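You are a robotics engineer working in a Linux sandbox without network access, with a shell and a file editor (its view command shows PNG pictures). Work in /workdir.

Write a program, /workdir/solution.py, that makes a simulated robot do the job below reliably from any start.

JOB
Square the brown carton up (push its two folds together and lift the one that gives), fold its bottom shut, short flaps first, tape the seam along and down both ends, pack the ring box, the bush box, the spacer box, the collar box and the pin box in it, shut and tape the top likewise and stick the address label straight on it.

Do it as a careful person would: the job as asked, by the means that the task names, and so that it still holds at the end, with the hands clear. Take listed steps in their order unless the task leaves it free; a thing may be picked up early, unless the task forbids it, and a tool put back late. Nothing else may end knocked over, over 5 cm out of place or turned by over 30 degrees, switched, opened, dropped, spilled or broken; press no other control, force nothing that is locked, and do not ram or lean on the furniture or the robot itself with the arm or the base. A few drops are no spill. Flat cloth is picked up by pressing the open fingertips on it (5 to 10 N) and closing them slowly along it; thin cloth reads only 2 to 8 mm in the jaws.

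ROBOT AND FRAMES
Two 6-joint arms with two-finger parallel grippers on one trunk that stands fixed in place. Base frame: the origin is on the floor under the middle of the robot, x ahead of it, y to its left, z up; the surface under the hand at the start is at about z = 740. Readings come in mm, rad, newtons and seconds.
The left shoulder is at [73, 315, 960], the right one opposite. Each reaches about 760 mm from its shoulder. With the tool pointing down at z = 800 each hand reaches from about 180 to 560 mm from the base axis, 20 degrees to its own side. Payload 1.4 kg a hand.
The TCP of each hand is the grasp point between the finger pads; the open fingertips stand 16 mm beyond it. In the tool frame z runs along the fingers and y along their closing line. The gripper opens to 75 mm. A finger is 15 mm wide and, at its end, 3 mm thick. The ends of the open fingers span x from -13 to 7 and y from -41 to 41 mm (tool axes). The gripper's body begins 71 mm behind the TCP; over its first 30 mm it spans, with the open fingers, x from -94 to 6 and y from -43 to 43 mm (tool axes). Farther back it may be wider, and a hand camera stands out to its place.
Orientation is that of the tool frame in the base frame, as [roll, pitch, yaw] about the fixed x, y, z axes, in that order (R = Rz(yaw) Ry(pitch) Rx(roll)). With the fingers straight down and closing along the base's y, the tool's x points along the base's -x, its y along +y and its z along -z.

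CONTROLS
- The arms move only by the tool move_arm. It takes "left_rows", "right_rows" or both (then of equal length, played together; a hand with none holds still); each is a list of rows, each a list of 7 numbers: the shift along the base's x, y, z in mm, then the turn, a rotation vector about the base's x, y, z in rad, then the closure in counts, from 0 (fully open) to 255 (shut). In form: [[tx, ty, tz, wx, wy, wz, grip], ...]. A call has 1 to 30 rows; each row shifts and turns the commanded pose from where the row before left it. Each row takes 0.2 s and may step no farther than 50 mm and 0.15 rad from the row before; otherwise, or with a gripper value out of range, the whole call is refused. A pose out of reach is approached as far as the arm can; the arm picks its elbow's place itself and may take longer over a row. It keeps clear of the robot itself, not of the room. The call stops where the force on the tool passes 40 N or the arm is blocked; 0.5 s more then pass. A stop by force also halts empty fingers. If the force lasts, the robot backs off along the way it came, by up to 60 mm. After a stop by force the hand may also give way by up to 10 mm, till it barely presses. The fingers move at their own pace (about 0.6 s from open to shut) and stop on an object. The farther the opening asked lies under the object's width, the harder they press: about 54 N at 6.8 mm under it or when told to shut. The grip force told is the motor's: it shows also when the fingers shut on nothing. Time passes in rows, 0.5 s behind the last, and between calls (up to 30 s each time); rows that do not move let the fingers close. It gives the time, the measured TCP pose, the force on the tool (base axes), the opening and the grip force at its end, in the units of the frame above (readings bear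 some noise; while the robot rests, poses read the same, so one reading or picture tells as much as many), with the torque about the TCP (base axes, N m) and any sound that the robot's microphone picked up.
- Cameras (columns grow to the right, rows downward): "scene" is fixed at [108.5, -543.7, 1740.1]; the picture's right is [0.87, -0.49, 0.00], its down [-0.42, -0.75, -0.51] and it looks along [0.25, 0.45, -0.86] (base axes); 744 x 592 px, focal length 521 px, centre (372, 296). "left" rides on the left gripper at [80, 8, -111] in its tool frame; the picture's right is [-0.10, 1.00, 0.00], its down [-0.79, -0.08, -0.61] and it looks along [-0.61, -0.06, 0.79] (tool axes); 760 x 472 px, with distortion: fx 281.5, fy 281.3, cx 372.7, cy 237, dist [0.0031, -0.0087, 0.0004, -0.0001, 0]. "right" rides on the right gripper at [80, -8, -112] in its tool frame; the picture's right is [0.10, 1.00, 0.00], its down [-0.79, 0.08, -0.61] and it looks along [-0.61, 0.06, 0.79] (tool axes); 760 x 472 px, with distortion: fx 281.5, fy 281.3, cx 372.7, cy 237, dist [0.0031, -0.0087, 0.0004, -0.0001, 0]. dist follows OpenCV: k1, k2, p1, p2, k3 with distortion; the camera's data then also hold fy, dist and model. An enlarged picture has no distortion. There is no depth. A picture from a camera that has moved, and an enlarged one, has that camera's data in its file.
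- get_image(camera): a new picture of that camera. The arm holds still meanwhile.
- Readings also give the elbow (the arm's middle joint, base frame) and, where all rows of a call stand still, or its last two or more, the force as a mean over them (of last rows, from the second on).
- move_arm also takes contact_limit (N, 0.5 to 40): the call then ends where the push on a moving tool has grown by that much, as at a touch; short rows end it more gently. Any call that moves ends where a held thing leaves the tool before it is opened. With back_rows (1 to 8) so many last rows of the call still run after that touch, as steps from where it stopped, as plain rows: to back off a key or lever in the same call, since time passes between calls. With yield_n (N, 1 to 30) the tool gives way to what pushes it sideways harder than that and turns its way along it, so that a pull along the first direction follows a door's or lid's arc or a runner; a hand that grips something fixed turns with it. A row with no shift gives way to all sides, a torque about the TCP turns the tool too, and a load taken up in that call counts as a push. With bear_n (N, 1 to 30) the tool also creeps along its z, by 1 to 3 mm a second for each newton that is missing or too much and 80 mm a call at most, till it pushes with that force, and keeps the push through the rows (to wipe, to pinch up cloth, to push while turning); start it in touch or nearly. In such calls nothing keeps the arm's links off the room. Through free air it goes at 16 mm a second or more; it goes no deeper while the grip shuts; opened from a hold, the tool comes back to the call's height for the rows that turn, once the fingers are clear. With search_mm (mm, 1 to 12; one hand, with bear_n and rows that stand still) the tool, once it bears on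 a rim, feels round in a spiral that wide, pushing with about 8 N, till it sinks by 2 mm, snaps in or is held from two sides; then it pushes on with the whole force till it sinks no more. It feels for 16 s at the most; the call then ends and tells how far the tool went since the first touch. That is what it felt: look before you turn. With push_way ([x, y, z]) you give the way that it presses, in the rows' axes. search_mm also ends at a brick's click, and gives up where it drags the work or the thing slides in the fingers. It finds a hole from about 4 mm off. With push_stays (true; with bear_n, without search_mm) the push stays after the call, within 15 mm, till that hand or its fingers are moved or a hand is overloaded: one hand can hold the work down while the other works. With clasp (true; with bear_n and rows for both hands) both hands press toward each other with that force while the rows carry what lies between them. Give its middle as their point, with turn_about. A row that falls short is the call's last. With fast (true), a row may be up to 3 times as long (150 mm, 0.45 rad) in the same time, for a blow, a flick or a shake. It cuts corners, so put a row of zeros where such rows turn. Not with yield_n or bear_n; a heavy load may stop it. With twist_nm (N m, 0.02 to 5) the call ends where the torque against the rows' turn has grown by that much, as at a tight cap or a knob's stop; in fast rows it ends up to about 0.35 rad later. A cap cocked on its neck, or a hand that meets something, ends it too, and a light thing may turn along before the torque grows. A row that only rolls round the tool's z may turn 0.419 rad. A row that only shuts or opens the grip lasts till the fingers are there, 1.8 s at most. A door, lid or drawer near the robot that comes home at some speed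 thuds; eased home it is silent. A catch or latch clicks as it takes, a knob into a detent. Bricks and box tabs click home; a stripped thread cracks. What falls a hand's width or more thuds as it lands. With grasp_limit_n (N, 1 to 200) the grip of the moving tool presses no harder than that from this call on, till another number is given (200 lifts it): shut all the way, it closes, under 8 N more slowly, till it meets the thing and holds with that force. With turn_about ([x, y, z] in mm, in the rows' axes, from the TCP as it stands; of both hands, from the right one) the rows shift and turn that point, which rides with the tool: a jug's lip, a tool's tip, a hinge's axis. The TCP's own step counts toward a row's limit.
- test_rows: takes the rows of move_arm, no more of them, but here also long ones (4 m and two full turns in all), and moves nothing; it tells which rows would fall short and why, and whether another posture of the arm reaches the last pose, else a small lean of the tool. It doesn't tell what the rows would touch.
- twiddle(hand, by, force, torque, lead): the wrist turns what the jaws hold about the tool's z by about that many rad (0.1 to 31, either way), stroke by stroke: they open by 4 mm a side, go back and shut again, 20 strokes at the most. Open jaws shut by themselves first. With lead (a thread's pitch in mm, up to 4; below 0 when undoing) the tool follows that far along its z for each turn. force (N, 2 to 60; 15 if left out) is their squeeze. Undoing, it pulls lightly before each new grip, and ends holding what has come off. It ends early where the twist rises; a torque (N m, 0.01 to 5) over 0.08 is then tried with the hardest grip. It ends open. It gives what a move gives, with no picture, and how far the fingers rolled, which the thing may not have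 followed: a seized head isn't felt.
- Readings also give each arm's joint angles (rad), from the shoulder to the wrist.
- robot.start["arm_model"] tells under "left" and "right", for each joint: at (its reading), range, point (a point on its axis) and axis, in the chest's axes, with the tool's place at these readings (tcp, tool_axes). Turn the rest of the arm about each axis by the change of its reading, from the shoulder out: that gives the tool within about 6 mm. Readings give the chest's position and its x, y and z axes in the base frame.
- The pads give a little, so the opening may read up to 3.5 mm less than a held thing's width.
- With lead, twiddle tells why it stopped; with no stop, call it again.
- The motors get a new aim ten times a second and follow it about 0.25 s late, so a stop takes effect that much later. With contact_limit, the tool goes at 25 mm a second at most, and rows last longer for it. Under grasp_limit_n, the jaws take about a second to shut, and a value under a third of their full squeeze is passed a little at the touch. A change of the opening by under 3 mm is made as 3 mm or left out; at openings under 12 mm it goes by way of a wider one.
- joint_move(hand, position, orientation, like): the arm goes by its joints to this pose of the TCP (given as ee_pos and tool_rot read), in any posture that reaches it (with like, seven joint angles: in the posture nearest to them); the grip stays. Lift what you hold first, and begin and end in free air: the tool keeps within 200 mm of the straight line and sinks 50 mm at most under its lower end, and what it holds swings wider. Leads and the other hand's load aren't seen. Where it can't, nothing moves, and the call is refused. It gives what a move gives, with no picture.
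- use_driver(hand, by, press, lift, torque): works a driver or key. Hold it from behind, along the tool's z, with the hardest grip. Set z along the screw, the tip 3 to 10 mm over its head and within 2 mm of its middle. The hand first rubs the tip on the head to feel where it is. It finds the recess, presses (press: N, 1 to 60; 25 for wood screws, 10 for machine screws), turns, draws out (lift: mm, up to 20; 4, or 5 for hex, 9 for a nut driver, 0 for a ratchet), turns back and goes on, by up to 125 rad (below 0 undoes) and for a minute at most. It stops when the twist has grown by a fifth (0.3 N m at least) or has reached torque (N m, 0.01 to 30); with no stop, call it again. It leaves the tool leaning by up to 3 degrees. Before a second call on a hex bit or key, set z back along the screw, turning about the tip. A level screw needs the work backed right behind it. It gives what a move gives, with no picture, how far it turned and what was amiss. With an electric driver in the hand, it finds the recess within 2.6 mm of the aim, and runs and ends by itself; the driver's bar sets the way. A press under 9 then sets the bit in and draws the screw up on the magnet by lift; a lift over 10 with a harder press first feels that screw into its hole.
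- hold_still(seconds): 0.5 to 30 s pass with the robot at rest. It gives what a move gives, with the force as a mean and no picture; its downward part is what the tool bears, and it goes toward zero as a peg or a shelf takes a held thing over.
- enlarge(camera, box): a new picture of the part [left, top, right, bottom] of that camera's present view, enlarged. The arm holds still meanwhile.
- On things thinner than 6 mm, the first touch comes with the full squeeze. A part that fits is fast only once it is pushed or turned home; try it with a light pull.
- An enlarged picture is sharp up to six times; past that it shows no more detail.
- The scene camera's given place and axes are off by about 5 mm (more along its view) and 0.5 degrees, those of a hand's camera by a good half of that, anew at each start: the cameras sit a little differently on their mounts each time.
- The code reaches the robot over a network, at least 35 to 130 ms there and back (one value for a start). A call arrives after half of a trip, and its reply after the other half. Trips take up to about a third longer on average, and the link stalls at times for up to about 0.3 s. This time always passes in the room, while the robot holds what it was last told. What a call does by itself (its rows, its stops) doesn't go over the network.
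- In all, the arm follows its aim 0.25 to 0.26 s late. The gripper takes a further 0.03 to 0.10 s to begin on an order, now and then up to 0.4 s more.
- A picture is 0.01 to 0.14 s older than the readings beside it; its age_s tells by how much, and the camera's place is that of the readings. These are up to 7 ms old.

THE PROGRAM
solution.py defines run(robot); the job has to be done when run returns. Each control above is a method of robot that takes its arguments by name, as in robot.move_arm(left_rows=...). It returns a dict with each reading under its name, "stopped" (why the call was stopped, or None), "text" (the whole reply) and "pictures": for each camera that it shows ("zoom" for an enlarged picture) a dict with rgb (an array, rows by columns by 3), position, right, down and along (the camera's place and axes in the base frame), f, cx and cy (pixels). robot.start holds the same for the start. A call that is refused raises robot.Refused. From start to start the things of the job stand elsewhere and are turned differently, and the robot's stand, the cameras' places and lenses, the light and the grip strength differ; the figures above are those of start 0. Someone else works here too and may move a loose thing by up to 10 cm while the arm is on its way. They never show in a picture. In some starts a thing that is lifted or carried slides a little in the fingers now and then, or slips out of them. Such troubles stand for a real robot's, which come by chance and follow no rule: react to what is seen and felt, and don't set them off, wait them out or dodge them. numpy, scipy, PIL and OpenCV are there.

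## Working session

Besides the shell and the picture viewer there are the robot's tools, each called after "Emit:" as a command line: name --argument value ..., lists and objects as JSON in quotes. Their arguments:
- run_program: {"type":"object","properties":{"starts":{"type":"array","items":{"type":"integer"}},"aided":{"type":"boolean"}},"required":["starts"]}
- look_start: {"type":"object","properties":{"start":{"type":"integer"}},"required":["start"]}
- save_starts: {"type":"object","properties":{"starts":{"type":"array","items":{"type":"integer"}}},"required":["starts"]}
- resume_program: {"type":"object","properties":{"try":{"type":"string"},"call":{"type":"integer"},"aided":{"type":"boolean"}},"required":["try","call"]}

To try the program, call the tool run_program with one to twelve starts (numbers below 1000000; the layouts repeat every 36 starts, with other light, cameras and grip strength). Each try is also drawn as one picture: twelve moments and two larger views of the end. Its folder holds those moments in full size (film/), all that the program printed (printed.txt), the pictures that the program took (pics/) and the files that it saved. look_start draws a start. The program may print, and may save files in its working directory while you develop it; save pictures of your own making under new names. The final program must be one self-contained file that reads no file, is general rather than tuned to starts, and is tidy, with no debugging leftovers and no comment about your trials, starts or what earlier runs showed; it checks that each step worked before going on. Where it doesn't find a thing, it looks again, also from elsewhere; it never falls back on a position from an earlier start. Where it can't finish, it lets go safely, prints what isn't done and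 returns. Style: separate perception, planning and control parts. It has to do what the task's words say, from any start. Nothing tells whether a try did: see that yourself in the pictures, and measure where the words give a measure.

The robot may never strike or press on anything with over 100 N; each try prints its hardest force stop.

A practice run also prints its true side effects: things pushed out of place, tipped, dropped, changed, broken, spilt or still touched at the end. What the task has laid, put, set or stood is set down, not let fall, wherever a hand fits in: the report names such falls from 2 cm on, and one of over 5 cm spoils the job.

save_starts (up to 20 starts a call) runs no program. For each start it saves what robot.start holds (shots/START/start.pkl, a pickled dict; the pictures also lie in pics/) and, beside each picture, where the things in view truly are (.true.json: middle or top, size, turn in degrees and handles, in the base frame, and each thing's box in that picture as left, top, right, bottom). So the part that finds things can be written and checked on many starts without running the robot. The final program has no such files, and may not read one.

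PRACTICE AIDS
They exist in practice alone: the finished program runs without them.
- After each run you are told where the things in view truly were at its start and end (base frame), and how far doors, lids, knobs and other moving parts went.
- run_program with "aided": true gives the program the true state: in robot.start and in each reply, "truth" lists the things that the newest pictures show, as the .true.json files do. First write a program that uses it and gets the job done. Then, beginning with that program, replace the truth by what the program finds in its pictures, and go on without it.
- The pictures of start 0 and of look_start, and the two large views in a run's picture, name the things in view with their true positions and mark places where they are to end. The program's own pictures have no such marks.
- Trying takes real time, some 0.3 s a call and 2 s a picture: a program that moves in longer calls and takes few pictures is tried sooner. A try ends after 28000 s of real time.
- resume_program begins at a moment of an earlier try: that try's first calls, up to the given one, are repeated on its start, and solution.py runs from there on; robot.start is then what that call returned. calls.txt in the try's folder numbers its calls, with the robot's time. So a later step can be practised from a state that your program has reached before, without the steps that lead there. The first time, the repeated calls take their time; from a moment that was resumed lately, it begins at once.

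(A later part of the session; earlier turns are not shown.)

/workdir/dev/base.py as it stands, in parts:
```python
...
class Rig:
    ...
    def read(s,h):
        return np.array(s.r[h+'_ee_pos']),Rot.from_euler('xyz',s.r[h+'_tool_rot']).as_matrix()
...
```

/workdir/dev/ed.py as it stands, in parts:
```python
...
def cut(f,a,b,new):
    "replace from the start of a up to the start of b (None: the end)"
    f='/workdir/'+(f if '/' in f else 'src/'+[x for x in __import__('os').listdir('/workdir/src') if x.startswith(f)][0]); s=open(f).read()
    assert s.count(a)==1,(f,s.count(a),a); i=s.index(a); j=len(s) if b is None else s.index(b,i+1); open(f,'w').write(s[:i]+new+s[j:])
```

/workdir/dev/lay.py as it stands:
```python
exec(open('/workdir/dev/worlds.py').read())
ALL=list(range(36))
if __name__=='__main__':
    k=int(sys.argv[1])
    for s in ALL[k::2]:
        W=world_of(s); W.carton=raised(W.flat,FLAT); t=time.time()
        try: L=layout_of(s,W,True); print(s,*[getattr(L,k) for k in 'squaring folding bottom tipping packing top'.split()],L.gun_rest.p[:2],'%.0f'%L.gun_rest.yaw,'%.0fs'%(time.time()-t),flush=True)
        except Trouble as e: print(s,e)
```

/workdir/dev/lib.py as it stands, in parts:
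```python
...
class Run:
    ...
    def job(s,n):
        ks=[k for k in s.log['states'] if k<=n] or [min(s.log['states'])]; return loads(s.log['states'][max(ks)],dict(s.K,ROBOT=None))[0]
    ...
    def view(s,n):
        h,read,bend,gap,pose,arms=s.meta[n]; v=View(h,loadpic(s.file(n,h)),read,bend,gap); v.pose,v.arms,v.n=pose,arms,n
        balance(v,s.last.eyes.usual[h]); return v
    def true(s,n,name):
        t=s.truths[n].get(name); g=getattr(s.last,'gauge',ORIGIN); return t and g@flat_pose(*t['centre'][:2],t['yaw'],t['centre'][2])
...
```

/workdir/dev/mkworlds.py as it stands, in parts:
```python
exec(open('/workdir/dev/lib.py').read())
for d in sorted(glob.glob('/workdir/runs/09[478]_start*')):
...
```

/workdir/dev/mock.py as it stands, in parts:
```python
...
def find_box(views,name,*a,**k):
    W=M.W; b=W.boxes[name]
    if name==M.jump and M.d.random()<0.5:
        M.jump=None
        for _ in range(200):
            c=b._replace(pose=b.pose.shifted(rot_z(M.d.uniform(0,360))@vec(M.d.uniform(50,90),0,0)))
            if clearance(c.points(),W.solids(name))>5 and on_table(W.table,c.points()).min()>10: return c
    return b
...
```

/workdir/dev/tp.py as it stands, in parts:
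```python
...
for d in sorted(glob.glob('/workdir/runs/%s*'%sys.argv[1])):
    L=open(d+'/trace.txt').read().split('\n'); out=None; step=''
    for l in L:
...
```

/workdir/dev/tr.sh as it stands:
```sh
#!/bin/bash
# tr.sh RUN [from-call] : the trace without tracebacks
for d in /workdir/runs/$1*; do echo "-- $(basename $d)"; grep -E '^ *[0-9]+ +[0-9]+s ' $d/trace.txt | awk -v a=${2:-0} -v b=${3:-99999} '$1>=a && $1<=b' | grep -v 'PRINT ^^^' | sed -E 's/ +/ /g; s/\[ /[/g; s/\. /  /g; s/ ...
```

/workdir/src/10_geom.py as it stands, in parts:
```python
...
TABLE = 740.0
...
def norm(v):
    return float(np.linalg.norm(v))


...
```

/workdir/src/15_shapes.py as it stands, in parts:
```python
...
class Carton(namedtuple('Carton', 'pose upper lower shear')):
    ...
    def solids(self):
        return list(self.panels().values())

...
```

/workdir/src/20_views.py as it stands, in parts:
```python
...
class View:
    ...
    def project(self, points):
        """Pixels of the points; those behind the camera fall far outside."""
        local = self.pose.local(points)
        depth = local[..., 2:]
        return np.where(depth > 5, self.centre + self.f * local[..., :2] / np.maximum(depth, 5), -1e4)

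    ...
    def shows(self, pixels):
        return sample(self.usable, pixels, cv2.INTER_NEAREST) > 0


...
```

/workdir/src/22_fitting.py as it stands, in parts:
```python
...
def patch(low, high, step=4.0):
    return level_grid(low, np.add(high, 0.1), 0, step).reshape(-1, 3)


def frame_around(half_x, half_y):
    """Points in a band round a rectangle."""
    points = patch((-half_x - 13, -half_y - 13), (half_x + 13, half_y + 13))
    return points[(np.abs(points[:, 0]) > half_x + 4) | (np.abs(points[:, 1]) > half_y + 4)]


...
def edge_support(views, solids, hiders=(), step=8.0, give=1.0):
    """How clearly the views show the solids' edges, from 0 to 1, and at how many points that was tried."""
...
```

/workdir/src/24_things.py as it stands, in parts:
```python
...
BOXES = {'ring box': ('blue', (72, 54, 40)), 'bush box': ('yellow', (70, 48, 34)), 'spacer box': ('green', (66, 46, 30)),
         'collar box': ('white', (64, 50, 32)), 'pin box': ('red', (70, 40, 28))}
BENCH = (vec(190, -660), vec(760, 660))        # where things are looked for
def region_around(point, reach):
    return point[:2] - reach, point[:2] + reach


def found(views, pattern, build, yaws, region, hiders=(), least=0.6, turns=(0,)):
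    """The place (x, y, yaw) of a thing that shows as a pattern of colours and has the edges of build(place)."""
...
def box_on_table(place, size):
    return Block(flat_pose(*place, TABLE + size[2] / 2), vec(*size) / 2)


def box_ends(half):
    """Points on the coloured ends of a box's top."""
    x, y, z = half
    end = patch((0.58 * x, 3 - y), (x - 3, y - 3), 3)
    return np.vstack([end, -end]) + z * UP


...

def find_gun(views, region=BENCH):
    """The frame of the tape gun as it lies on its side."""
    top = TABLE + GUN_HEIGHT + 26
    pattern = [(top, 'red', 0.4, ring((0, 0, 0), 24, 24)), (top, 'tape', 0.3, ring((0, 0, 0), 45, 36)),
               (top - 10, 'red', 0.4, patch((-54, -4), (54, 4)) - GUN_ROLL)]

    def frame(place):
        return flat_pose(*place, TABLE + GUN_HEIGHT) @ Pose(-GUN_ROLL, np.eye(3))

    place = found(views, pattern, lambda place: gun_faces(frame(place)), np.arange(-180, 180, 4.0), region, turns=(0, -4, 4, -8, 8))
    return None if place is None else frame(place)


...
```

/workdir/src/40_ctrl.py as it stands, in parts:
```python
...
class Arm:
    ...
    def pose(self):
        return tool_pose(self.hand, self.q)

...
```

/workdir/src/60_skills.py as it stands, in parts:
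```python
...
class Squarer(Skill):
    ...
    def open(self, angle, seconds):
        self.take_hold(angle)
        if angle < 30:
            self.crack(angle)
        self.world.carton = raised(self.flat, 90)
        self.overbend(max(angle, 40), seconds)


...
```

View /workdir/view/a.png

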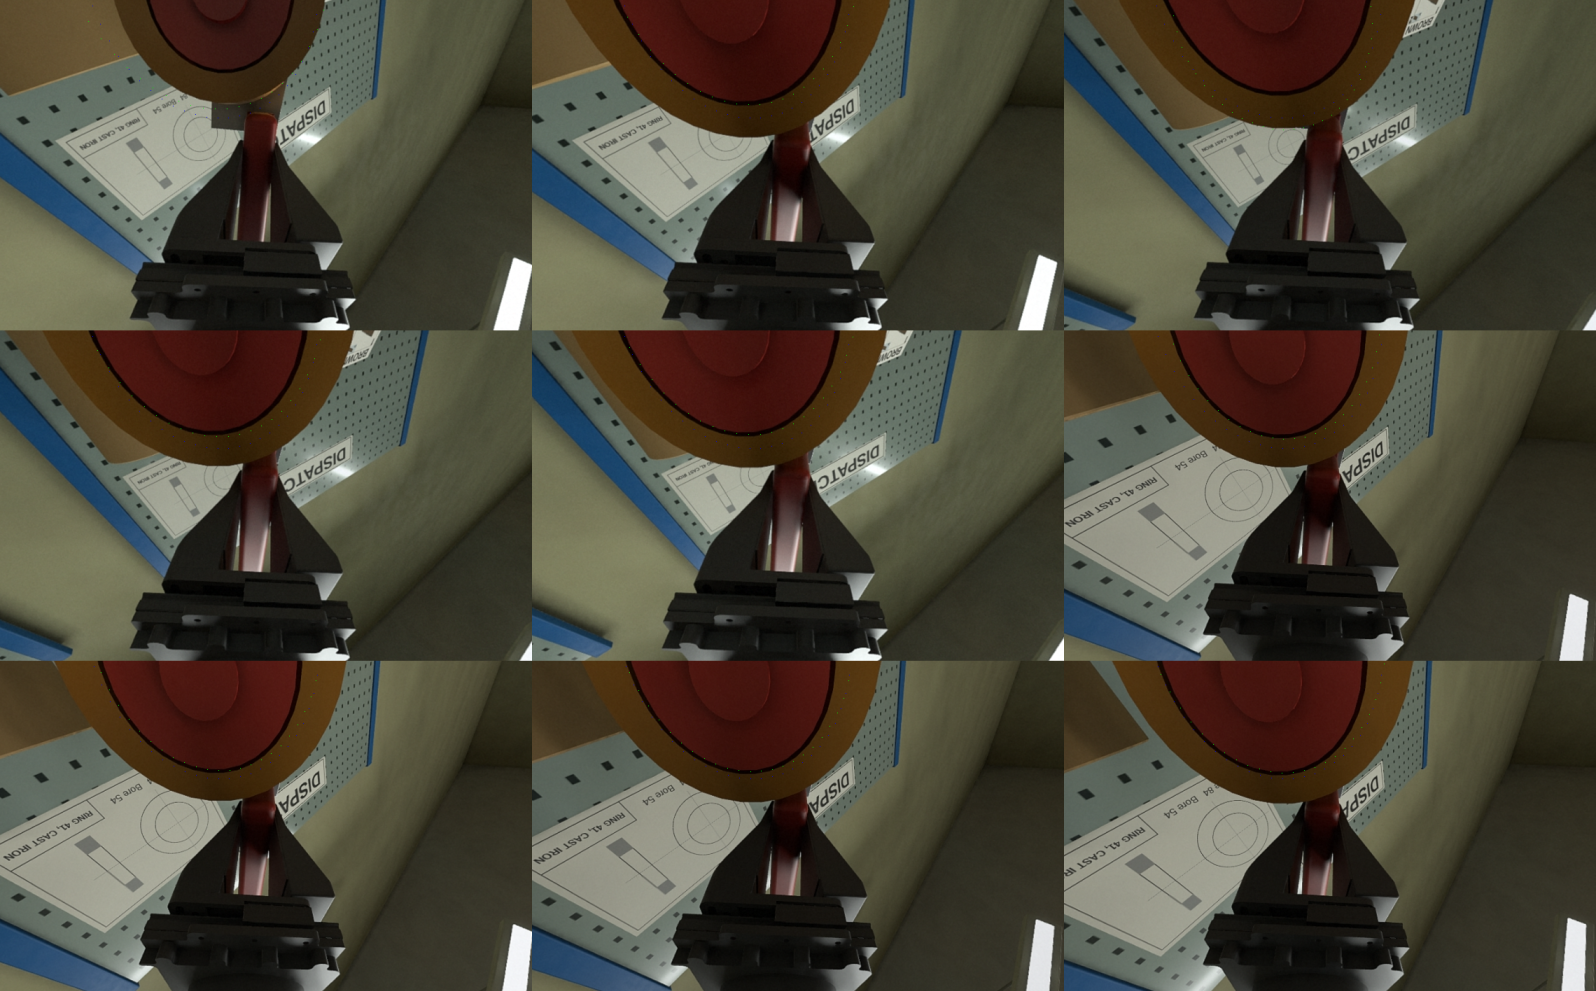

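```bash
cd /workdir; cat src/22_fitting.py | sed -n 95,230p; W=170 dev/tr.sh 099_start144 425 480; grep -n "SLOTS\|BOXES" src/*.py dev/dev.py dev/mock.py dev/lay.py
```

```text
        total += good * likeness(view.tints.at(pixels), colour)
        weight += good
    return total / weight


def level_grid(low, high, z, step):
    x, y = np.mgrid[low[0]:high[0]:step, low[1]:high[1]:step]
    return np.stack([x, y, np.full(x.shape, float(z))], axis=-1)


def patch(low, high, step=4.0):
    return level_grid(low, np.add(high, 0.1), 0, step).reshape(-1, 3)


def frame_around(half_x, half_y):
    """Points in a band round a rectangle."""
    points = patch((-half_x - 13, -half_y - 13), (half_x + 13, half_y + 13))
    return points[(np.abs(points[:, 0]) > half_x + 4) | (np.abs(points[:, 1]) > half_y + 4)]


def best_matches(views, pattern, low, high, yaws, count=5, step=3.0):
    """The places (x, y, yaw) between low and high where the table best shows a pattern.

    The pattern lists patches: their height, colour, weight and points."""
    border = step * int(max(np.linalg.norm(points, axis=1).max() for *_, points in pattern) / step + 2)
    grid = {z: level_grid(np.subtract(low, border), np.add(high, border), z, step) for z, *_ in pattern}
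    maps = {key: colour_at(views, grid[key[0]], key[1]).astype(np.float32) for key in {part[:2] for part in pattern}}
    reach, scores = int(border / step), []
    for yaw in yaws:
        score = 0
        for z, colour, weight, points in pattern:
            stencil = np.zeros((2 * reach + 1,) * 2, np.float32)
            np.add.at(stencil, tuple(np.rint(points @ rot_z(yaw).T / step + reach).astype(int).T[:2]), weight / len(points))
            score = score + cv2.matchTemplate(maps[z, colour], stencil, cv2.TM_CCORR)
        scores.append(score)
    best, turn = np.max(scores, axis=0), np.argmax(scores, axis=0)
    peaks = np.argwhere(best == ndimage.maximum_filter(best, int(40 / step)))
    peaks = sorted(map(tuple, peaks), key=lambda peak: -best[peak])[:count]
    return [(best[peak], vec(low[0] + step * peak[0], low[1] + step * peak[1], yaws[turn[peak]])) for peak in peaks]


def edge_points(solid, step):
    """Points on a solid's edges in its own frame, each with its edge's way, its two faces and its least width."""
    if isinstance(solid, Drum):
        out = ring((0, 0, 0), 1.0, int(6.3 * solid.radius / step))
        return np.array([np.r_[solid.radius * way + solid.half * UP, np.cross(UP, way), UP, way, 20] for way in out])
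    return block_edge_points(tuple(solid.half), step)


@lru_cache(None)
def block_edge_points(half, step):
    rows, ways = [], np.eye(3)
    for axis, first, second in product(range(3), (1, -1), (1, -1)):
        a, b = ways[(axis + 1) % 3] * first, ways[(axis + 2) % 3] * second
        if half[axis] > 5:
            width = 2 * min(half[(axis + 1) % 3], half[(axis + 2) % 3])
            rows += [np.r_[(a + b) * half + t * ways[axis], ways[axis], a, b, width]
                     for t in np.linspace(4 - half[axis], half[axis] - 4, int(2 * half[axis] / step) + 1)]
    return np.array(rows)


def edges_in(view, solids, samples, hiders):
    """Which of the solids' edge points the view shows, with their pixels and the ways across them."""
    points, ways, facing = [], [], []
    for solid, rows in zip(solids, samples):
        sight = solid.pose.local(view.pose.p) - rows[:, :3]
        first, second = (sight * rows[:, 6:9]).sum(axis=1) > 0, (sight * rows[:, 9:12]).sum(axis=1) > 0
        facing.append((first != second) | (first & (rows[:, 12] > 15)))
        points.append(solid.pose.at(rows[:, :3]))
        ways.append(rows[:, 3:6] @ solid.pose.R.T)
    points, ways = np.vstack(points), np.vstack(ways)
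    pixels = view.project(points)
    index = np.flatnonzero(np.concatenate(facing) & view.shows(pixels))
    index = index[~hidden(view.pose.p, points[index], list(solids) + list(hiders) + view.arms)]
    along = view.project(points[index] + ways[index]) - pixels[index]
    across = along[:, ::-1] * (1, -1) / (np.linalg.norm(along, axis=1, keepdims=True) + 1e-9)
    return index, pixels[index], across


def edge_strengths(view, pixels, across, offsets):
    """How sharply the colour changes across an edge at each of the offsets from it."""
    line = pixels[:, None] + across[:, None] * offsets[:, None]
    along = across[:, None, ::-1] * (1, -1)
    change = sum(view.shades.at(line + t * along + across[:, None]) - view.shades.at(line + t * along - across[:, None])
                 for t in (-2, 0, 2))
    return np.linalg.norm(change, axis=-1) / 3 * view.shows(line)


def edge_support(views, solids, hiders=(), step=8.0, give=1.0):
    """How clearly the views show the solids' edges, from 0 to 1, and at how many points that was tried."""
    samples, found = [edge_points(solid, step) for solid in solids], [np.zeros(0)]
    for view in views:
        _, pixels, across = edges_in(view, solids, samples, hiders)
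        found.append(ramp(edge_strengths(view, pixels, across, give * vec(-1, 0, 1)).max(axis=1), 0.04, 0.2))
    found = np.concatenate(found)
    return found.sum() / (len(found) + 3), len(found)


def fit_edges(views, build, start, leeway, hiders=(), reaches=(8, 6, 4, 3, 2, 2), step=8.0):
    """The values near start for which the solids build(values) lie on the views' edges. Reaches are in mm."""
    values, leeway = np.array(start, float), np.asarray(leeway, float)
    samples = [edge_points(solid, step) for solid in build(values)]

    def points_for(trial):
        return np.vstack([solid.pose.at(rows[:, :3]) for solid, rows in zip(build(trial), samples)])

    for reach in reaches:
        solids, points = build(values), points_for(values)
        moved = np.array([points_for(values + nudge) for nudge in 0.1 * np.eye(len(values))])
        rates, misses, weights, widths = [], [], [], []
        for view in views:
            index, pixels, across = edges_in(view, solids, samples, hiders)
            if len(index) < 4:
                continue
            width = max(2.0, reach * view.f / np.median(view.pose.local(points[index])[:, 2]))
            offsets = np.linspace(-width, width, 2 * int(width * 2) + 1)
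            strength = edge_strengths(view, pixels, across, offsets)
            inner = strength[:, 1:-1]
            peaks = (inner >= strength[:, :-2]) & (inner > strength[:, 2:])
            merit = peaks * ramp(inner, 0.04, 0.3) * np.exp(-(offsets[1:-1] / width) ** 2)
            rows, best = np.arange(len(index)), merit.argmax(axis=1)
            a, b, c = (strength[rows, best + k] for k in range(3))
            misses.append(offsets[best + 1] + (offsets[1] - offsets[0]) * np.clip((c - a) / (2 * (2 * b - a - c) + 1e-9), -1, 1))
            rates.append(10 * ((view.project(moved[:, index]) - pixels) * across).sum(axis=-1).T)
            weights.append(merit[rows, best])
            widths.append(np.full(len(index), width))
        if not rates:
            break
        rates, misses, weights, widths = (np.concatenate(part) for part in (rates, misses, weights, widths))
        change = np.zeros(len(values))
        for _ in range(4):
            trust = 0.1 * weights / (1 + (3 * (misses - rates @ change) / widths) ** 2)
            change = np.linalg.solve(rates.T @ (rates * trust[:, None]) + np.diag(leeway ** -2),
                                     rates.T @ (trust * misses) + (start - values) / leeway ** 2)
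        values += change
    return values
-- 099_start144
 431 804s gap 47.7
 431 804s > pack left lean 0 gap 69 
 432 807s !! stopped stopped in row 6 (left hand): the held thing left the tool; the commanded pose is now the measured one ('left', array([-1.8, -0.7, -0.8]), array([-5.
 432 807s PRINT pack the bush box: stopped in row 6 (left hand): the held thing left the tool; the commanded pose is now the measured one
 432 807s > recover
 438 813s bush box [366.2 518.1 757 ] 141 err [2.1 0.7 -7 ] -16.8 tilt 90
 442 819s carton [388.6 -0.2 0.7] z 794 up 1.00 shear -0.8 l=-67 r=-71 n=-3 f=-4 fit 0.93 moved [-0.1 -0.8 0.2] err [-0.8 -1.7 1.6] | lb=90 bt=0 ft=0 lt=-65 rt=-68 bw=89 
 451 842s bush box [369.7 521.2 757 ] 139 err [5.7 3.8 -7 ] -18.0 tilt 90
 451 842s > pick left lean 12 gap 62 [369.7 521.2 757 ]/139 2.5 [369.7 521.2 757 ]
 459 856s PRINT pack the bush box: the grasp missed
 459 856s > recover
 463 862s carton [388.2 -1.2 0.6] z 794 up 1.00 shear -0.7 l=-67 r=-72 n=-3 f=-3 fit 0.93 moved [-0.4 -1.1 -0.1] err [-1.2 -2.8 2.1] | rb=90 bt=0 ft=0 lt=-65 rt=-68 bw=89
 471 877s bush box [369.5 520.3 757 ] 137 err [2.5 -0.1 -7 ] 10.1 tilt 90
 471 877s > draw left lean 10 gap 0 [369.5 520.3 757 ]/137 [287.6 543.2 757 ]/139
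src/24_things.py:7:BOXES = {'ring box': ('blue', (72, 54, 40)), 'bush box': ('yellow', (70, 48, 34)), 'spacer box': ('green', (66, 46, 30)),
src/24_things.py:69:    colour, size = BOXES[name]
src/26_carton.py:111:    return np.count_nonzero(colour_at(views, inside, BOXES[name][0], carton.solids()) > 0.4) > 12
src/28_world.py:30:        return self.solids('gun', 'carton', *BOXES)
src/34_table_plan.py:9:SLOTS = {'ring box': (-29, 72, 0), 'bush box': (32, 72, 0), 'spacer box': (32, 72, 34),
src/34_table_plan.py:38:    half = vec(*BOXES[name][1]) / 2
src/34_table_plan.py:39:    return Block(carton.rim @ Pose(vec(*SLOTS[name]) + (half[2] + 2 * CARD - DEPTH) * UP, rot_z(90)), half)
src/34_table_plan.py:44:    across, along, height = SLOTS[name]
src/34_table_plan.py:54:    other_row = [in_slot(other, carton) for other in takewhile(name.__ne__, SLOTS) if SLOTS[other][1] != SLOTS[name][1]]
src/55_eyes.py:41:        boxes = {name: find_box(views, name, hiders=feeder) for name in BOXES}
src/55_eyes.py:46:        for name in BOXES.keys() - world.boxes.keys():
src/55_eyes.py:174:            if colour_at(views, box.pose.at(box_ends(box.half)), BOXES[name][0], self.world.solids(name), 1.0).mean() < 0.35:
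src/70_job.py:30:                *[('pack the ' + name, lambda name=name: self.pack(name)) for name in SLOTS],
src/70_job.py:72:            self.world.boxes[name] = Block(pose, vec(*BOXES[name][1]) / 2)
src/70_job.py:176:        for _ in range(2 * len(BOXES)):
src/70_job.py:192:        for name in SLOTS:
src/70_job.py:320:        outward = np.sign(SLOTS[name][0])
src/70_job.py:325:            world.boxes[name] = Block(source, vec(*BOXES[name][1]) / 2)
dev/mock.py:51:    M.W,M.log,M.t,M.d=W,[],0,np.random.default_rng(100*s+seed); M.jump=seed and (os.environ.get("JUMP") or list(BOXES)[M.d.integers(5)]); t=time.process_time(); times=[]
```

```bash
cd /workdir; cp -r src bak/src_1850; cat dev/mock.py; cat dev/dev.py | head -150; sed -n 100,137p src/26_carton.py; cat dev/ed.py
```

```text
exec(open('/workdir/dev/lay.py').read().split("if __name__")[0])
# offline: the whole job with perfect arms and stubbed eyes.  mock.py PART SEED [layouts]
from types import SimpleNamespace as NS
import copy as cp
BASE=Run('093_start9').job(62)
class Ref(Exception): pass
def send(s,commands,**o):
    for h,c in commands.items():
        a=s[h]; a.sent=c[-1]; q,m=solve_arm(h,a.aim); a.read=q-a.fault[:6]-a.bend(q); a.opening=FULL_GAP*(1-a.grip/SHUT)
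        if m<-0.5: M.log.append('REACH %s %.1f in %s'%(h,m,[f.name for f in traceback.extract_stack()[-7:-2]]))
    M.t+=0.5+0.2*len(c); s.heard+='rip'; return True
Rig.send=send
Rig.call=lambda s,name,**a: {'text':'every row is in reach'}
Rig.home=lambda s,h: setattr(s[h],'homed',True)
Eyes.look=lambda s,*H: [NS(hand=h,pose=s.rig[h].pose@s.lenses[h].mount) for h in H]
class M: pass
def find_carton(views,guesses,loose,hiders=()):
    c=guesses[0]; return c.moved(c.place+M.d.normal(size=3)*(3,3,1.2)),0.95
Eyes.locate_lying=lambda s: s.locate_carton()
Eyes.check_boxes=lambda s,v: None
def find_box(views,name,*a,**k):
    W=M.W; b=W.boxes[name]
    if name==M.jump and M.d.random()<0.5:
        M.jump=None
        for _ in range(200):
            c=b._replace(pose=b.pose.shifted(rot_z(M.d.uniform(0,360))@vec(M.d.uniform(50,90),0,0)))
            if clearance(c.points(),W.solids(name))>5 and on_table(W.table,c.points()).min()>10: return c
    return b
find_gun=lambda *a: M.W.gun
find_label=lambda *a: M.W.label
still_held=shows_in=lambda *a: True
Eyes.label_left_behind=lambda s: False
find_stuck_label=lambda v,c: label_frame(c)
def taped(s):
    s.world.carton=s.world.carton.bent(**SHUT_FLAPS); V=s.locate_flaps(); p,f,h=tape_places(s.world.carton)[2]; s.watch(p.reshape(-1,3),f,280,[h]); return True
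Eyes.taped=taped
Porter.holds=lambda s,g: True
_draw=Porter.draw
def draw_(s,t,p,g): M.log.append('draw %s lean %.0f %s->%s'%(t.hand,deg(math.acos(-t.hold.R[2,2])),p.p[:2].round(),g.p[:2].round())); _draw(s,t,p,g)
Porter.draw=draw_
_put=Porter.put
def put_(s,g,p,*a): g.width!=20 and M.log.append('put %s %s'%(g.hand[0],p.p[:2].round())); return _put(s,g,p,*a)
Porter.put=put_
_pack=Porter.pack
def pack_(s,g,*a): g.hand=='right' and M.log.append('packR'); return _pack(s,g,*a)
Porter.pack=pack_
def mock(s,seed):
    W=world_of(s); W.carton=raised(W.flat,FLAT); L=layout_of(s,W); j=Job.__new__(Job); j.__dict__.update(BASE.__dict__,passes=0,strip_laid=False)
    rig=Rig.__new__(Rig); rig.robot=NS(Refused=Ref); rig.arms=cp.deepcopy(BASE.rig.arms); rig.stopped=None; rig.heard=''
    j.rig,j.world,j.layout,j.in_hand,j.gun_home=rig,W,L,{},W.gun; j.mover=Mover(rig,W); j.eyes,j.porter=Eyes(j.mover),Porter(j.mover); j.eyes.lenses=BASE.eyes.lenses
    M.W,M.log,M.t,M.d=W,[],0,np.random.default_rng(100*s+seed); M.jump=seed and (os.environ.get("JUMP") or list(BOXES)[M.d.integers(5)]); t=time.process_time(); times=[]
    global print
    pr=print; print=lambda *a,**k: M.log.append(' '.join(map(str,a)))
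    try:
        for name,step in j.steps()[1:]+j.closing_steps():
            t0=time.process_time()
            if not j.attempt(name,step): M.log.append('FAILED'); break
            times.append(round(time.process_time()-t0))
    except Exception: M.log.append(traceback.format_exc()[-700:])
    print=pr; print(s,seed,'moves %.0f cpu %.0f'%(M.t,time.process_time()-t),times,M.log,flush=True)
if __name__=='__main__':
    for s in [int(a) for a in sys.argv[3:]] or ALL[int(sys.argv[1])::2]: mock(s,int(sys.argv[2]))

# ---------------- dev only
import pickle, base64, os, sys, io, zlib, time, traceback
np.set_printoptions(precision=1, suppress=True, linewidth=200)
def plain(o):
    if isinstance(o,Pose): return ('POSE',o.p,o.R)
    if isinstance(o,(Block,Drum)): return [plain(v) for v in o]
    if isinstance(o,dict): return {k:plain(v) for k,v in o.items()}
    if isinstance(o,list): return [plain(v) for v in o]
    return o
def unplain(o):
    if isinstance(o,tuple) and len(o)==3 and isinstance(o[0],str) and o[0]=='POSE': return Pose(o[1],o[2])
    if isinstance(o,dict): return {k:unplain(v) for k,v in o.items()}
    if isinstance(o,list): return [unplain(v) for v in o]
    return o
_G=globals()
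def dumps(o,known={}):
    ids={id(v):k for k,v in _G.items() if (isinstance(v,type) and getattr(v,'__module__',None)==Pose.__module__) or k in('TAPE_GRASP','CARRY_GRASP')}
    ids.update({id(v):k for k,v in known.items() if v is not None})
    class P(pickle.Pickler):
        def persistent_id(s,x): return ids.get(id(x))
        def reducer_override(s,x): return (Relief,(x.corner,x.cell,x.heights)) if isinstance(x,Relief) else NotImplemented
    f=io.BytesIO(); P(f,4).dump(o); return zlib.compress(f.getvalue())
def loads(b,known={}):
    class U(pickle.Unpickler):
        def persistent_load(s,k): return known[k] if k in known else _G[k]
    return U(io.BytesIO(zlib.decompress(b))).load()
class D: n=0; t=0; T={}; calls=[]; views=[]; states={}; fits=[]; job=None; step=0; static=None; truths={}; fresh={}; trace=None
def note(*a):
    if D.trace is None: D.trace=open('trace.txt','w')
    print('%4d %5.0fs'%(D.n,D.t),*a,file=D.trace,flush=True)
def known():
    j=D.job; return dict(ROBOT=j.rig.robot,BUSY=j.layout and j.layout.busy,CLUTTER=j.world.clutter if j.layout else None)
def mark():
    j=D.job
    if j.layout and D.static is None: D.static=dumps(dict(BUSY=j.layout.busy,CLUTTER=j.world.clutter))
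    D.states[D.n]=dumps((j,D.step,D.n,D.T),known())
def wrapm(cls,name,before=None,after=None):
    f=getattr(cls,name)
    def g(s,*a,**k):
        if before: before(s,*a,**k)
        r=f(s,*a,**k)
        if after: after(s,r,*a,**k)
        return r
    setattr(cls,name,g)
def brief(T):
    short=lambda k: ''.join(w[0] for w in k.split()[2:4])
    return ' '.join('%s=%.0f'%(short(k),t['now']) for k,t in sorted(T.items(),key=lambda a:a[0].split()[3:4]+a[0].split()[2:3]) if 'now' in t)
def gauge(p):
    j=D.job; g=getattr(j,'gauge',None); return vec(*p) if g is None else g.at(vec(*p))
def prune(keep):
    for v in D.views[:max(0,len(D.views)-keep)]: v.rgb=v.tints=v.shades=v.usable=None
def install():
    def called(s,r,name,**a):
        if name=='test_rows': D.n+=TESTN; note('  test',r['text'][:200]); return
        D.n+=1; D.t=r.get('time_s',D.t); D.t0=getattr(D,'t0',None) or D.t
        if D.t-D.t0>CAP or D.troubles>MAXT: raise RuntimeError('dev cap')
        T={t['name']:t for t in r.get('truth') or []}
        if name in('get_image','enlarge'): D.T.update(T); D.truths[D.n]=T; D.fresh.update(T)
        elif name!='get_image': D.fresh={}
        D.calls.append((D.n,name,{k:v for k,v in r.items() if k not in('pictures','truth')},{h:(s[h].aim.p,s[h].pose.p) for h in SIDE}))
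        for l in (r.get('text') or '').split('\n'):
            if 'out of reach' in l or l.startswith('heard'): note('  !',l[:160])
        if r.get('stopped'): note('  !! stopped',r['stopped'],*[(h,s[h].force,s[h].pose.p-s[h].aim.p) for h in SIDE])
    wrapm(Rig,'call',after=called)
    def looked(s,V,*hands):
        for i,v in enumerate(V): v.n=D.n-len(V)+i+1; D.views.append(v)
        if D.job.layout: prune(16)
    wrapm(Rig,'look',after=looked)
    def moving(s,speed=0,turn=0,push=None,rest=0,**routes):
        for h,r in routes.items():
            for p in ([r] if isinstance(r,Pose) else r):
                q,m=solve_arm(h,p)
                if m<0.5: note('  !! reach',h,p.p,q,round(m,1)); break
    wrapm(Rig,'move',before=moving)
    f=find_carton
    def fc(views,guesses,loose,hiders=()):
        t=time.process_time(); c,fit=f(views,guesses,loose,hiders); D.fits.append(([v.n for v in views],guesses,loose,hiders,c,fit)); T=D.fresh; e=''
        if 'brown carton' in T and 'brown carton back wall' in T: e='err %s'%(c.pose.p-gauge((vec(*T['brown carton']['centre'])+T['brown carton back wall']['centre'])/2))
        note('carton',c.place,'z %.0f up %.2f shear %.1f'%(c.pose.p[2],c.pose.R[2,2],c.shear),' '.join('%s=%.0f'%(k[0],c.upper[k]) for k in('left','right','near','far')),'fit %.2f'%fit,'moved',c.place-guesses[0].place,e,'|',brief(T),'%.1fs'%(time.process_time()-t)); return c,fit
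    _G['find_carton']=fc
    def tell(name,pose,dyaw=0,off=(0,0,0),period=180):
        t=D.fresh.get(name); j=D.job
        note(name,pose.p,'%.0f'%pose.yaw,*(['err',pose.at(off)-gauge(t['centre']),'%.1f'%wrap(pose.yaw-t['yaw']-dyaw-getattr(j,'gauge',ORIGIN).yaw,period),'tilt',t.get('tilt')] if t else []))
        mark()
    wrapm(Eyes,'locate_box',after=lambda s,r,name,*a: tell(name,s.world.boxes[name].pose,0,period=90))
    wrapm(Eyes,'locate_gun',after=lambda s,r: tell('red tape gun',s.world.gun,0,(93,17.5,0)))
    wrapm(Eyes,'locate_label',after=lambda s,r: tell('address label',s.world.label,90))
    wrapm(Eyes,'check_gun_hold',after=lambda s,r: note('hold [52 0 0] 0 true tilt',D.fresh.get('red tape gun',{}).get('tilt')))
    wrapm(Eyes,'locate_carton',after=lambda s,r,*a,**k: mark())
    def surveyed(s,r):
        prune(0)
        W=s.world; P=[(b.pose.p,vec(*D.T[n]['centre'])) for n,b in W.boxes.items() if n in D.T]
        if P:
            P+=[(W.label.p,vec(*D.T['address label']['centre']))]; A,B=np.array(P)[:,0],np.array(P)[:,1]; a,b=A-A.mean(0),B-B.mean(0)
            R=rot_z(deg(math.atan2((b[:,0]*a[:,1]-b[:,1]*a[:,0]).sum(),(b[:,:2]*a[:,:2]).sum()))); D.job.gauge=Pose(A.mean(0)-R@B.mean(0),R); note('gauge',D.job.gauge.p,D.job.gauge.yaw,np.abs(D.job.gauge.at(B)-A).max())
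        note('flat',flat_frame(W.carton).p,'%.1f'%flat_frame(W.carton).yaw,'gun',W.gun.p,W.gun.yaw,'label',W.label.p,{n:b.pose.p[:2] for n,b in W.boxes.items()})
    wrapm(Eyes,'survey',after=surveyed)
    wrapm(Job,'look_over',after=lambda s,r: note('layout',*[getattr(s.layout,k) for k in 'squaring folding bottom tipping packing top'.split()],s.layout.gun_rest.p,s.layout.gun_rest.yaw))
    def arg(a): return '%s/%.0f'%(a.p,a.yaw) if isinstance(a,Pose) else '%s lean %.0f gap %.0f'%(a.hand,deg(math.acos(-a.hold.R[2,2])),a.gap) if isinstance(a,Grasp) else '' if isinstance(a,list) and a and not isinstance(a[0],str) else str(a)
    for cls,names in ((Porter,'pick put pack draw'),(Squarer,'drag take_hold crack overbend'),(Folder,'crease_shorts shut_long spread shut_over_goods'),(Taper,'set_flaps step_aside first_end round_corner second_end'),(Labeller,'peel bring stick'),(Mover,'carry recover')):
        for n in names.split():
            if hasattr(cls,n): wrapm(cls,n,before=lambda s,*a,n=n,**k: note('>',n,*[arg(x) for x in a]))
    wrapm(Taper,'roll',after=lambda s,r,*a,**k: note('   roll',a[-1],k.get('push',''),s.roller))
    wrapm(Porter,'pick',after=lambda s,r,g,*a: note('   gap %.1f'%s.rig[g.hand].opening))
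    wrapm(Squarer,'squeeze',after=lambda s,r,*a,**k: note('   squeeze',a[0][-1],a[1],*[s.flat.local(s.rig[h].pose.p)-s.flat.local(s.rig[h].aim.p) for h in SIDE]))
    ts=tape_share; _G['tape_share']=lambda t: (note('   tape share %.2f'%ts(t)),ts(t))[1]
    def recovering(s): note('TROUBLE',sys.exc_info()[1] or '')
    _G['print']=lambda *a,**k: (_print(*a,**k), 'file' in k or (note('PRINT',*a),setattr(D,'troubles',D.troubles+1)))
_print=print
def save():
    V={v.n:(v.hand,v.read,v.bend,v.gap,v.pose,v.arms) for v in D.views}
    pickle.dump(dict(static=D.static,states=D.states,calls=D.calls,truths=D.truths,views=dumps(V),fits=dumps([(*f[:3],[],*f[4:]) for f in D.fits])),open('log.pkl','wb'))
def snap(cam='scene',X=None,rr=260):
    rig=D.job.rig
    if X is None: return rig.call('get_image',camera=cam)
    p=D.job.scene; d=np.array(X,float)-p['position']; z=d@p['along']; u=p['cx']+p['f']*(d@p['right'])/z; v=p['cy']+p['f']*(d@p['down'])/z; h=rr*p['f']/z; W,H=744,592
    rig.call('enlarge',camera='scene',box=[int(max(0,u-h*W/H)),int(max(0,v-h)),int(min(W,u+h*W/H)),int(min(H,v+h))])
TESTN=1; CAP=2100; MAXT=6; D.troubles=0
def extra(job): pass
def run(robot):
    install()
    if RESUME:
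        static,state=pickle.loads(base64.b64decode(RESUME)); D.static=static; K=loads(static) if static else {}
        D.job,D.step,D.n,D.T=loads(state,dict(K,ROBOT=robot))
    else:
        D.job=Job(robot); D.job.scene={k:v for k,v in robot.start['pictures']['scene'].items() if k!='rgb'}
    job=D.job; steps=job.steps()+[('gun back',job.put_gun_back)]
    if RESUME: job.eyes.sure=False; job.__dict__.setdefault('passes',0); job.__dict__.setdefault('strip_laid',False)
    try:
        extra(job)
        while D.step<min(LAST+1,len(steps)):
            note('==',D.step,steps[D.step][0]); mark()
            if not job.attempt(*steps[D.step]): print('FAILED',steps[D.step][0]); break
            D.step+=1
        else:
            mark()
            if D.step==len(steps): job.attempt('clear',job.finish); print('All done.')
    except Exception: print(traceback.format_exc()[-900:])
    save()
def state():
    T=D.fresh; c=D.job.world.carton; W=[(k.split()[2][0],c.pose.local(gauge(t['centre'])),t.get('tilt')) for k,t in T.items() if k.endswith(('left wall','right wall','back wall'))]
    note('      #',*['%s%s'%w[:2] for w in sorted(W,key=lambda w:w[0])],brief(T),*['%s %s'%(h[0].upper(),c.rim.local(D.job.rig[h].pose.at(TIP))) for h in SIDE])
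def filming(cls,name,rows=4,rr=230,X=None):
    "take scene pictures all through that method"
    def on(s,*a,**k): D.film=(rows,rr,X)
    def off(s,r,*a,**k): D.film=None
    wrapm(cls,name,before=on,after=off)
D.film=None; _send=Rig.send
def send(s,commands,**o):
        if np.abs(values - before).max() < 7:
            break
    carton = build(refined(sharper, values))
    inside = np.concatenate([card[outline(view, carton.solids()) > 0] for view, card in zip(views, maps)])
    brown = (inside > 0).sum() / (np.count_nonzero(inside) + 50)
    return carton, min(edge_support(sharper, carton.solids(), hiders, 12.0)[0] / 0.75, brown)


def shows_in(views, carton, name):
    """Whether the views show the colour of the named box within the carton."""
    inside = carton.rim.at(np.vstack([patch((-70, -105), (70, 105), 6) + z * UP for z in (-55, -25)]))
    return np.count_nonzero(colour_at(views, inside, BOXES[name][0], carton.solids()) > 0.4) > 12


def tape_places(carton):
    """The tape's way along the seam and down the ends: rows of points on it and on either side, the way they face and who can see them."""
    seam, across = carton.seam, (-52, -8, 0, 8, 52)
    return [(seam.at(np.array([[(u, w, 0) for w in across] for u in range(-112, 113, 8)])), UP, 'left')] + [
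        (seam.at(np.array([[(side * (LENGTH / 2 + 2.7), w, -z) for w in across] for z in range(10, 35, 4)])), side * seam.R[:, 0], hand)
        for hand, side in SIDE.items()]


def face_tints(views, points, facing):
    """The tints of points on a face in the best view of it, NaN where they are hidden; None if no view shows it well."""
    best = (0, None)
    for view in views:
        pixels = view.project(points)
        shown = view.shows(pixels) & ~hidden(view.pose.p, points, view.arms)
        squareness = unit(view.pose.p - points.reshape(-1, 3).mean(axis=0)) @ facing
        if shown.mean() > 0.7 and squareness > 0.35 and squareness * shown.mean() > best[0]:
            best = (squareness * shown.mean(), np.where(shown[..., None], view.tints.at(pixels), np.nan))
    return best[1]


def tape_share(tints):
    """How much of a way shows tape, which is redder than the card on either side."""
    redder = tints[:, 1:-1, 0] - np.nanmedian(tints[:, [0, -1], 0])
    return (redder[np.isfinite(redder)] > 0.045).mean()
def sub(f,*pairs):
    f='/workdir/'+(f if '/' in f else 'src/'+[x for x in __import__('os').listdir('/workdir/src') if x.startswith(f)][0]); s=open(f).read()
    for a,b in zip(pairs[::2],pairs[1::2]):
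        assert s.count(a)==1,(f,s.count(a),a); s=s.replace(a,b)
    open(f,'w').write(s)
def cut(f,a,b,new):
    "replace from the start of a up to the start of b (None: the end)"
    f='/workdir/'+(f if '/' in f else 'src/'+[x for x in __import__('os').listdir('/workdir/src') if x.startswith(f)][0]); s=open(f).read()
    assert s.count(a)==1,(f,s.count(a),a); i=s.index(a); j=len(s) if b is None else s.index(b,i+1); open(f,'w').write(s[:i]+new+s[j:])
```

```bash
cd /workdir; cat > /tmp/e1.py <<'E'
exec(open('/workdir/dev/ed.py').read())
cut('24','def find_box(','def find_gun(','''def find_box(views, name, size, region=BENCH, hiders=()):
    """The box as a block of that size, whose x is its longer level side."""
    colour, x, y, top = BOXES[name][0], size[0] / 2, size[1] / 2, TABLE + size[2]
    pattern = [(top, colour, 0.8, box_ends((x, y, 0))), (top, colour, -0.5, frame_around(x, y)),
               (top, 'white' if size[2] < size[1] else colour, 0.35, patch((-0.4 * x, 6 - y), (0.4 * x, y - 6), 3))]
    place = found(views, pattern, lambda place: [box_on_table(place, size)], np.arange(0, 180, 7.5), region, hiders, 0.5, (0, 90))
    return None if place is None else box_on_table(place, size)


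def find_fallen_box(views, name, region, hiders):
    """The box as it lies: flat, on its side or on its end."""
    length, width, height = BOXES[name][1]
    boxes = [find_box(views, name, size, region, hiders) for size in ((length, width, height), (length, height, width), (width, height, length))]
    return max(filter(None, boxes), key=lambda box: edge_support(views, [box], hiders)[0], default=None)


''')
E
python3 /tmp/e1.py; cat > /tmp/fb.py <<'E'
exec(open('/workdir/dev/lib.py').read())
import re
def test(r,ns,name,spot):
    V=[r.view(n) for n in ns]; W=r.job(ns[0]).world; hid=W.solids(name)
    l,w,h=BOXES[name][1]; out=[]
    for size in ((l,w,h),(l,h,w),(w,h,l)):
        b=find_box(V,name,size,region_around(spot,100),hid)
        out.append('%.2f/%d %s %.0f'%(*edge_support(V,[b],hid),b.pose.p[:2].round(),b.pose.yaw) if b else '-')
    print(r.dir[-9:],ns,name,out,flush=True)
r=Run('099_start144'); print([n for n in sorted(r.meta) if n>430])
t=r.true(451,'bush box'); print(t.p,t.yaw)
for ns in ([438],[451],[471],[438,451],[438,471]): test(r,ns,'bush box',t.p)
for run in ('099_start144','099_start100','099_start119','099_start92'):
    r=Run(run); seen=set()
    for l in open(r.dir+'/trace.txt'):
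        m=re.match(r' *(\d+) +\d+s (\w+ box) \[',l)
        if m and m.group(2) not in seen:
            n=int(m.group(1)); name=m.group(2); seen.add(name); spot=r.job(n).world.boxes[name].pose.p
            test(r,[n],name,spot)
            sv=[k for k in sorted(r.meta) if k<62 and name in r.truths[k]]
            sv=sorted(sv,key=lambda k: norm(r.meta[k][4].p-spot)+300*(not r.view(k).shows(r.view(k).project(spot[None]))[0]))[:2]
            if norm(r.true(sv[0],name).p-spot)<15: test(r,sv,name,spot)
E
python3 /tmp/fb.py
```

```text
[438, 441, 442, 448, 451, 462, 463, 468, 471, 480, 483, 488, 491, 494, 506, 507, 513, 516, 528, 529, 534, 545, 546, 551, 554, 557, 562, 565, 568]
[364.  517.4 764. ] -112.62639979705385
_start144 [438] bush box ['0.56/51 [366. 518.] 141', '0.93/51 [366. 517.] 140', '0.42/49 [350. 513.] 140']
_start144 [451] bush box ['0.74/51 [370. 521.] 139', '0.94/51 [367. 518.] 139', '-']
_start144 [471] bush box ['0.54/51 [370. 520.] 138', '0.94/51 [370. 520.] 138', '0.43/57 [362. 496.] 135']
_start144 [438, 451] bush box ['0.58/100 [367. 518.] 140', '0.96/102 [366. 518.] 139', '0.41/105 [360. 503.] 138']
_start144 [438, 471] bush box ['0.58/102 [367. 517.] 139', '0.71/102 [366. 517.] 139', '-']
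_start144 [70] bush box ['0.92/63 [339. 224.] -5', '0.42/63 [333. 245.] -96', '-']
_start144 [96] pin box ['0.88/44 [ 388. -510.] 139', '0.49/57 [ 380. -504.] 132', '0.55/42 [ 381. -507.] 142']
_start144 [46, 6] pin box ['-', '-', '-']
_start144 [115] ring box ['0.69/53 [437. 289.] 39', '-', '-']
_start144 [9, 41] ring box ['-', '-', '-']
_start100 [67] pin box ['0.90/44 [ 342. -501.] 66', '0.48/42 [ 337. -510.] 64', '0.48/42 [ 340. -508.] -116']
_start100 [46, 10] pin box ['-', '-', '-']
_start100 [84] spacer box ['0.45/44 [480. 248.] 38', '-', '0.41/41 [443. 219.] 38']
_start100 [9, 17] spacer box ['-', '-', '-']
_start100 [104] ring box ['0.89/53 [311. 275.] 32', '0.44/52 [301. 270.] 32', '0.47/52 [296. 266.] 32']
_start100 [29, 37] ring box ['-', '-', '-']
_start100 [641] bush box ['0.94/49 [305. 370.] 6', '0.42/50 [297. 357.] 95', '0.48/47 [290. 372.] 5']
_start100 [29, 57] bush box ['-', '-', '-']
_start100 [706] collar box ['0.70/49 [480. 400.] 89', '-', '0.43/47 [475. 384.] 89']
_start100 [49, 61] collar box ['-', '-', '-']
_start119 [68] ring box ['0.90/63 [369. 303.] 102', '-', '-']
_start119 [92] spacer box ['0.60/43 [642. 183.] -6', '-', '-']
_start119 [17, 33] spacer box ['-', '-', '-']
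_start119 [464] bush box ['0.94/49 [326. 496.] 45', '-', '0.47/48 [314. 483.] 134']
_start119 [21, 61] bush box ['-', '-', '-']
_start119 [525] collar box ['0.78/63 [446. 369.] 145', '-', '-']
_start119 [41, 37] collar box ['-', '-', '-']
_start119 [553] pin box ['0.71/44 [ 446. -403.] 21', '-', '-']
_start119 [18, 6] pin box ['-', '-', '-']
9_start92 [67] ring box ['0.84/53 [397. 338.] 48', '0.43/52 [390. 329.] 48', '0.49/52 [386. 325.] 48']
9_start92 [41, 37] ring box ['-', '-', '-']
9_start92 [85] pin box ['0.93/44 [ 432. -546.] 21', '-', '0.52/44 [ 420. -548.] 111']
9_start92 [46, 22] pin box ['-', '-', '-']
9_start92 [119] spacer box ['0.52/44 [652.  69.] 1', '0.48/37 [600.  69.] 3', '-']
9_start92 [17, 33] spacer box ['-', '-', '-']
9_start92 [138] collar box ['0.64/63 [644. 172.] 167', '-', '0.46/63 [628. 184.] 168']
9_start92 [17, 9] collar box ['-', '-', '-']
9_start92 [562] bush box ['0.94/49 [302. 324.] 112', '0.42/47 [310. 316.] 111', '0.45/47 [310. 306.] 111']
9_start92 [29, 57] bush box ['-', '-', '-']
```

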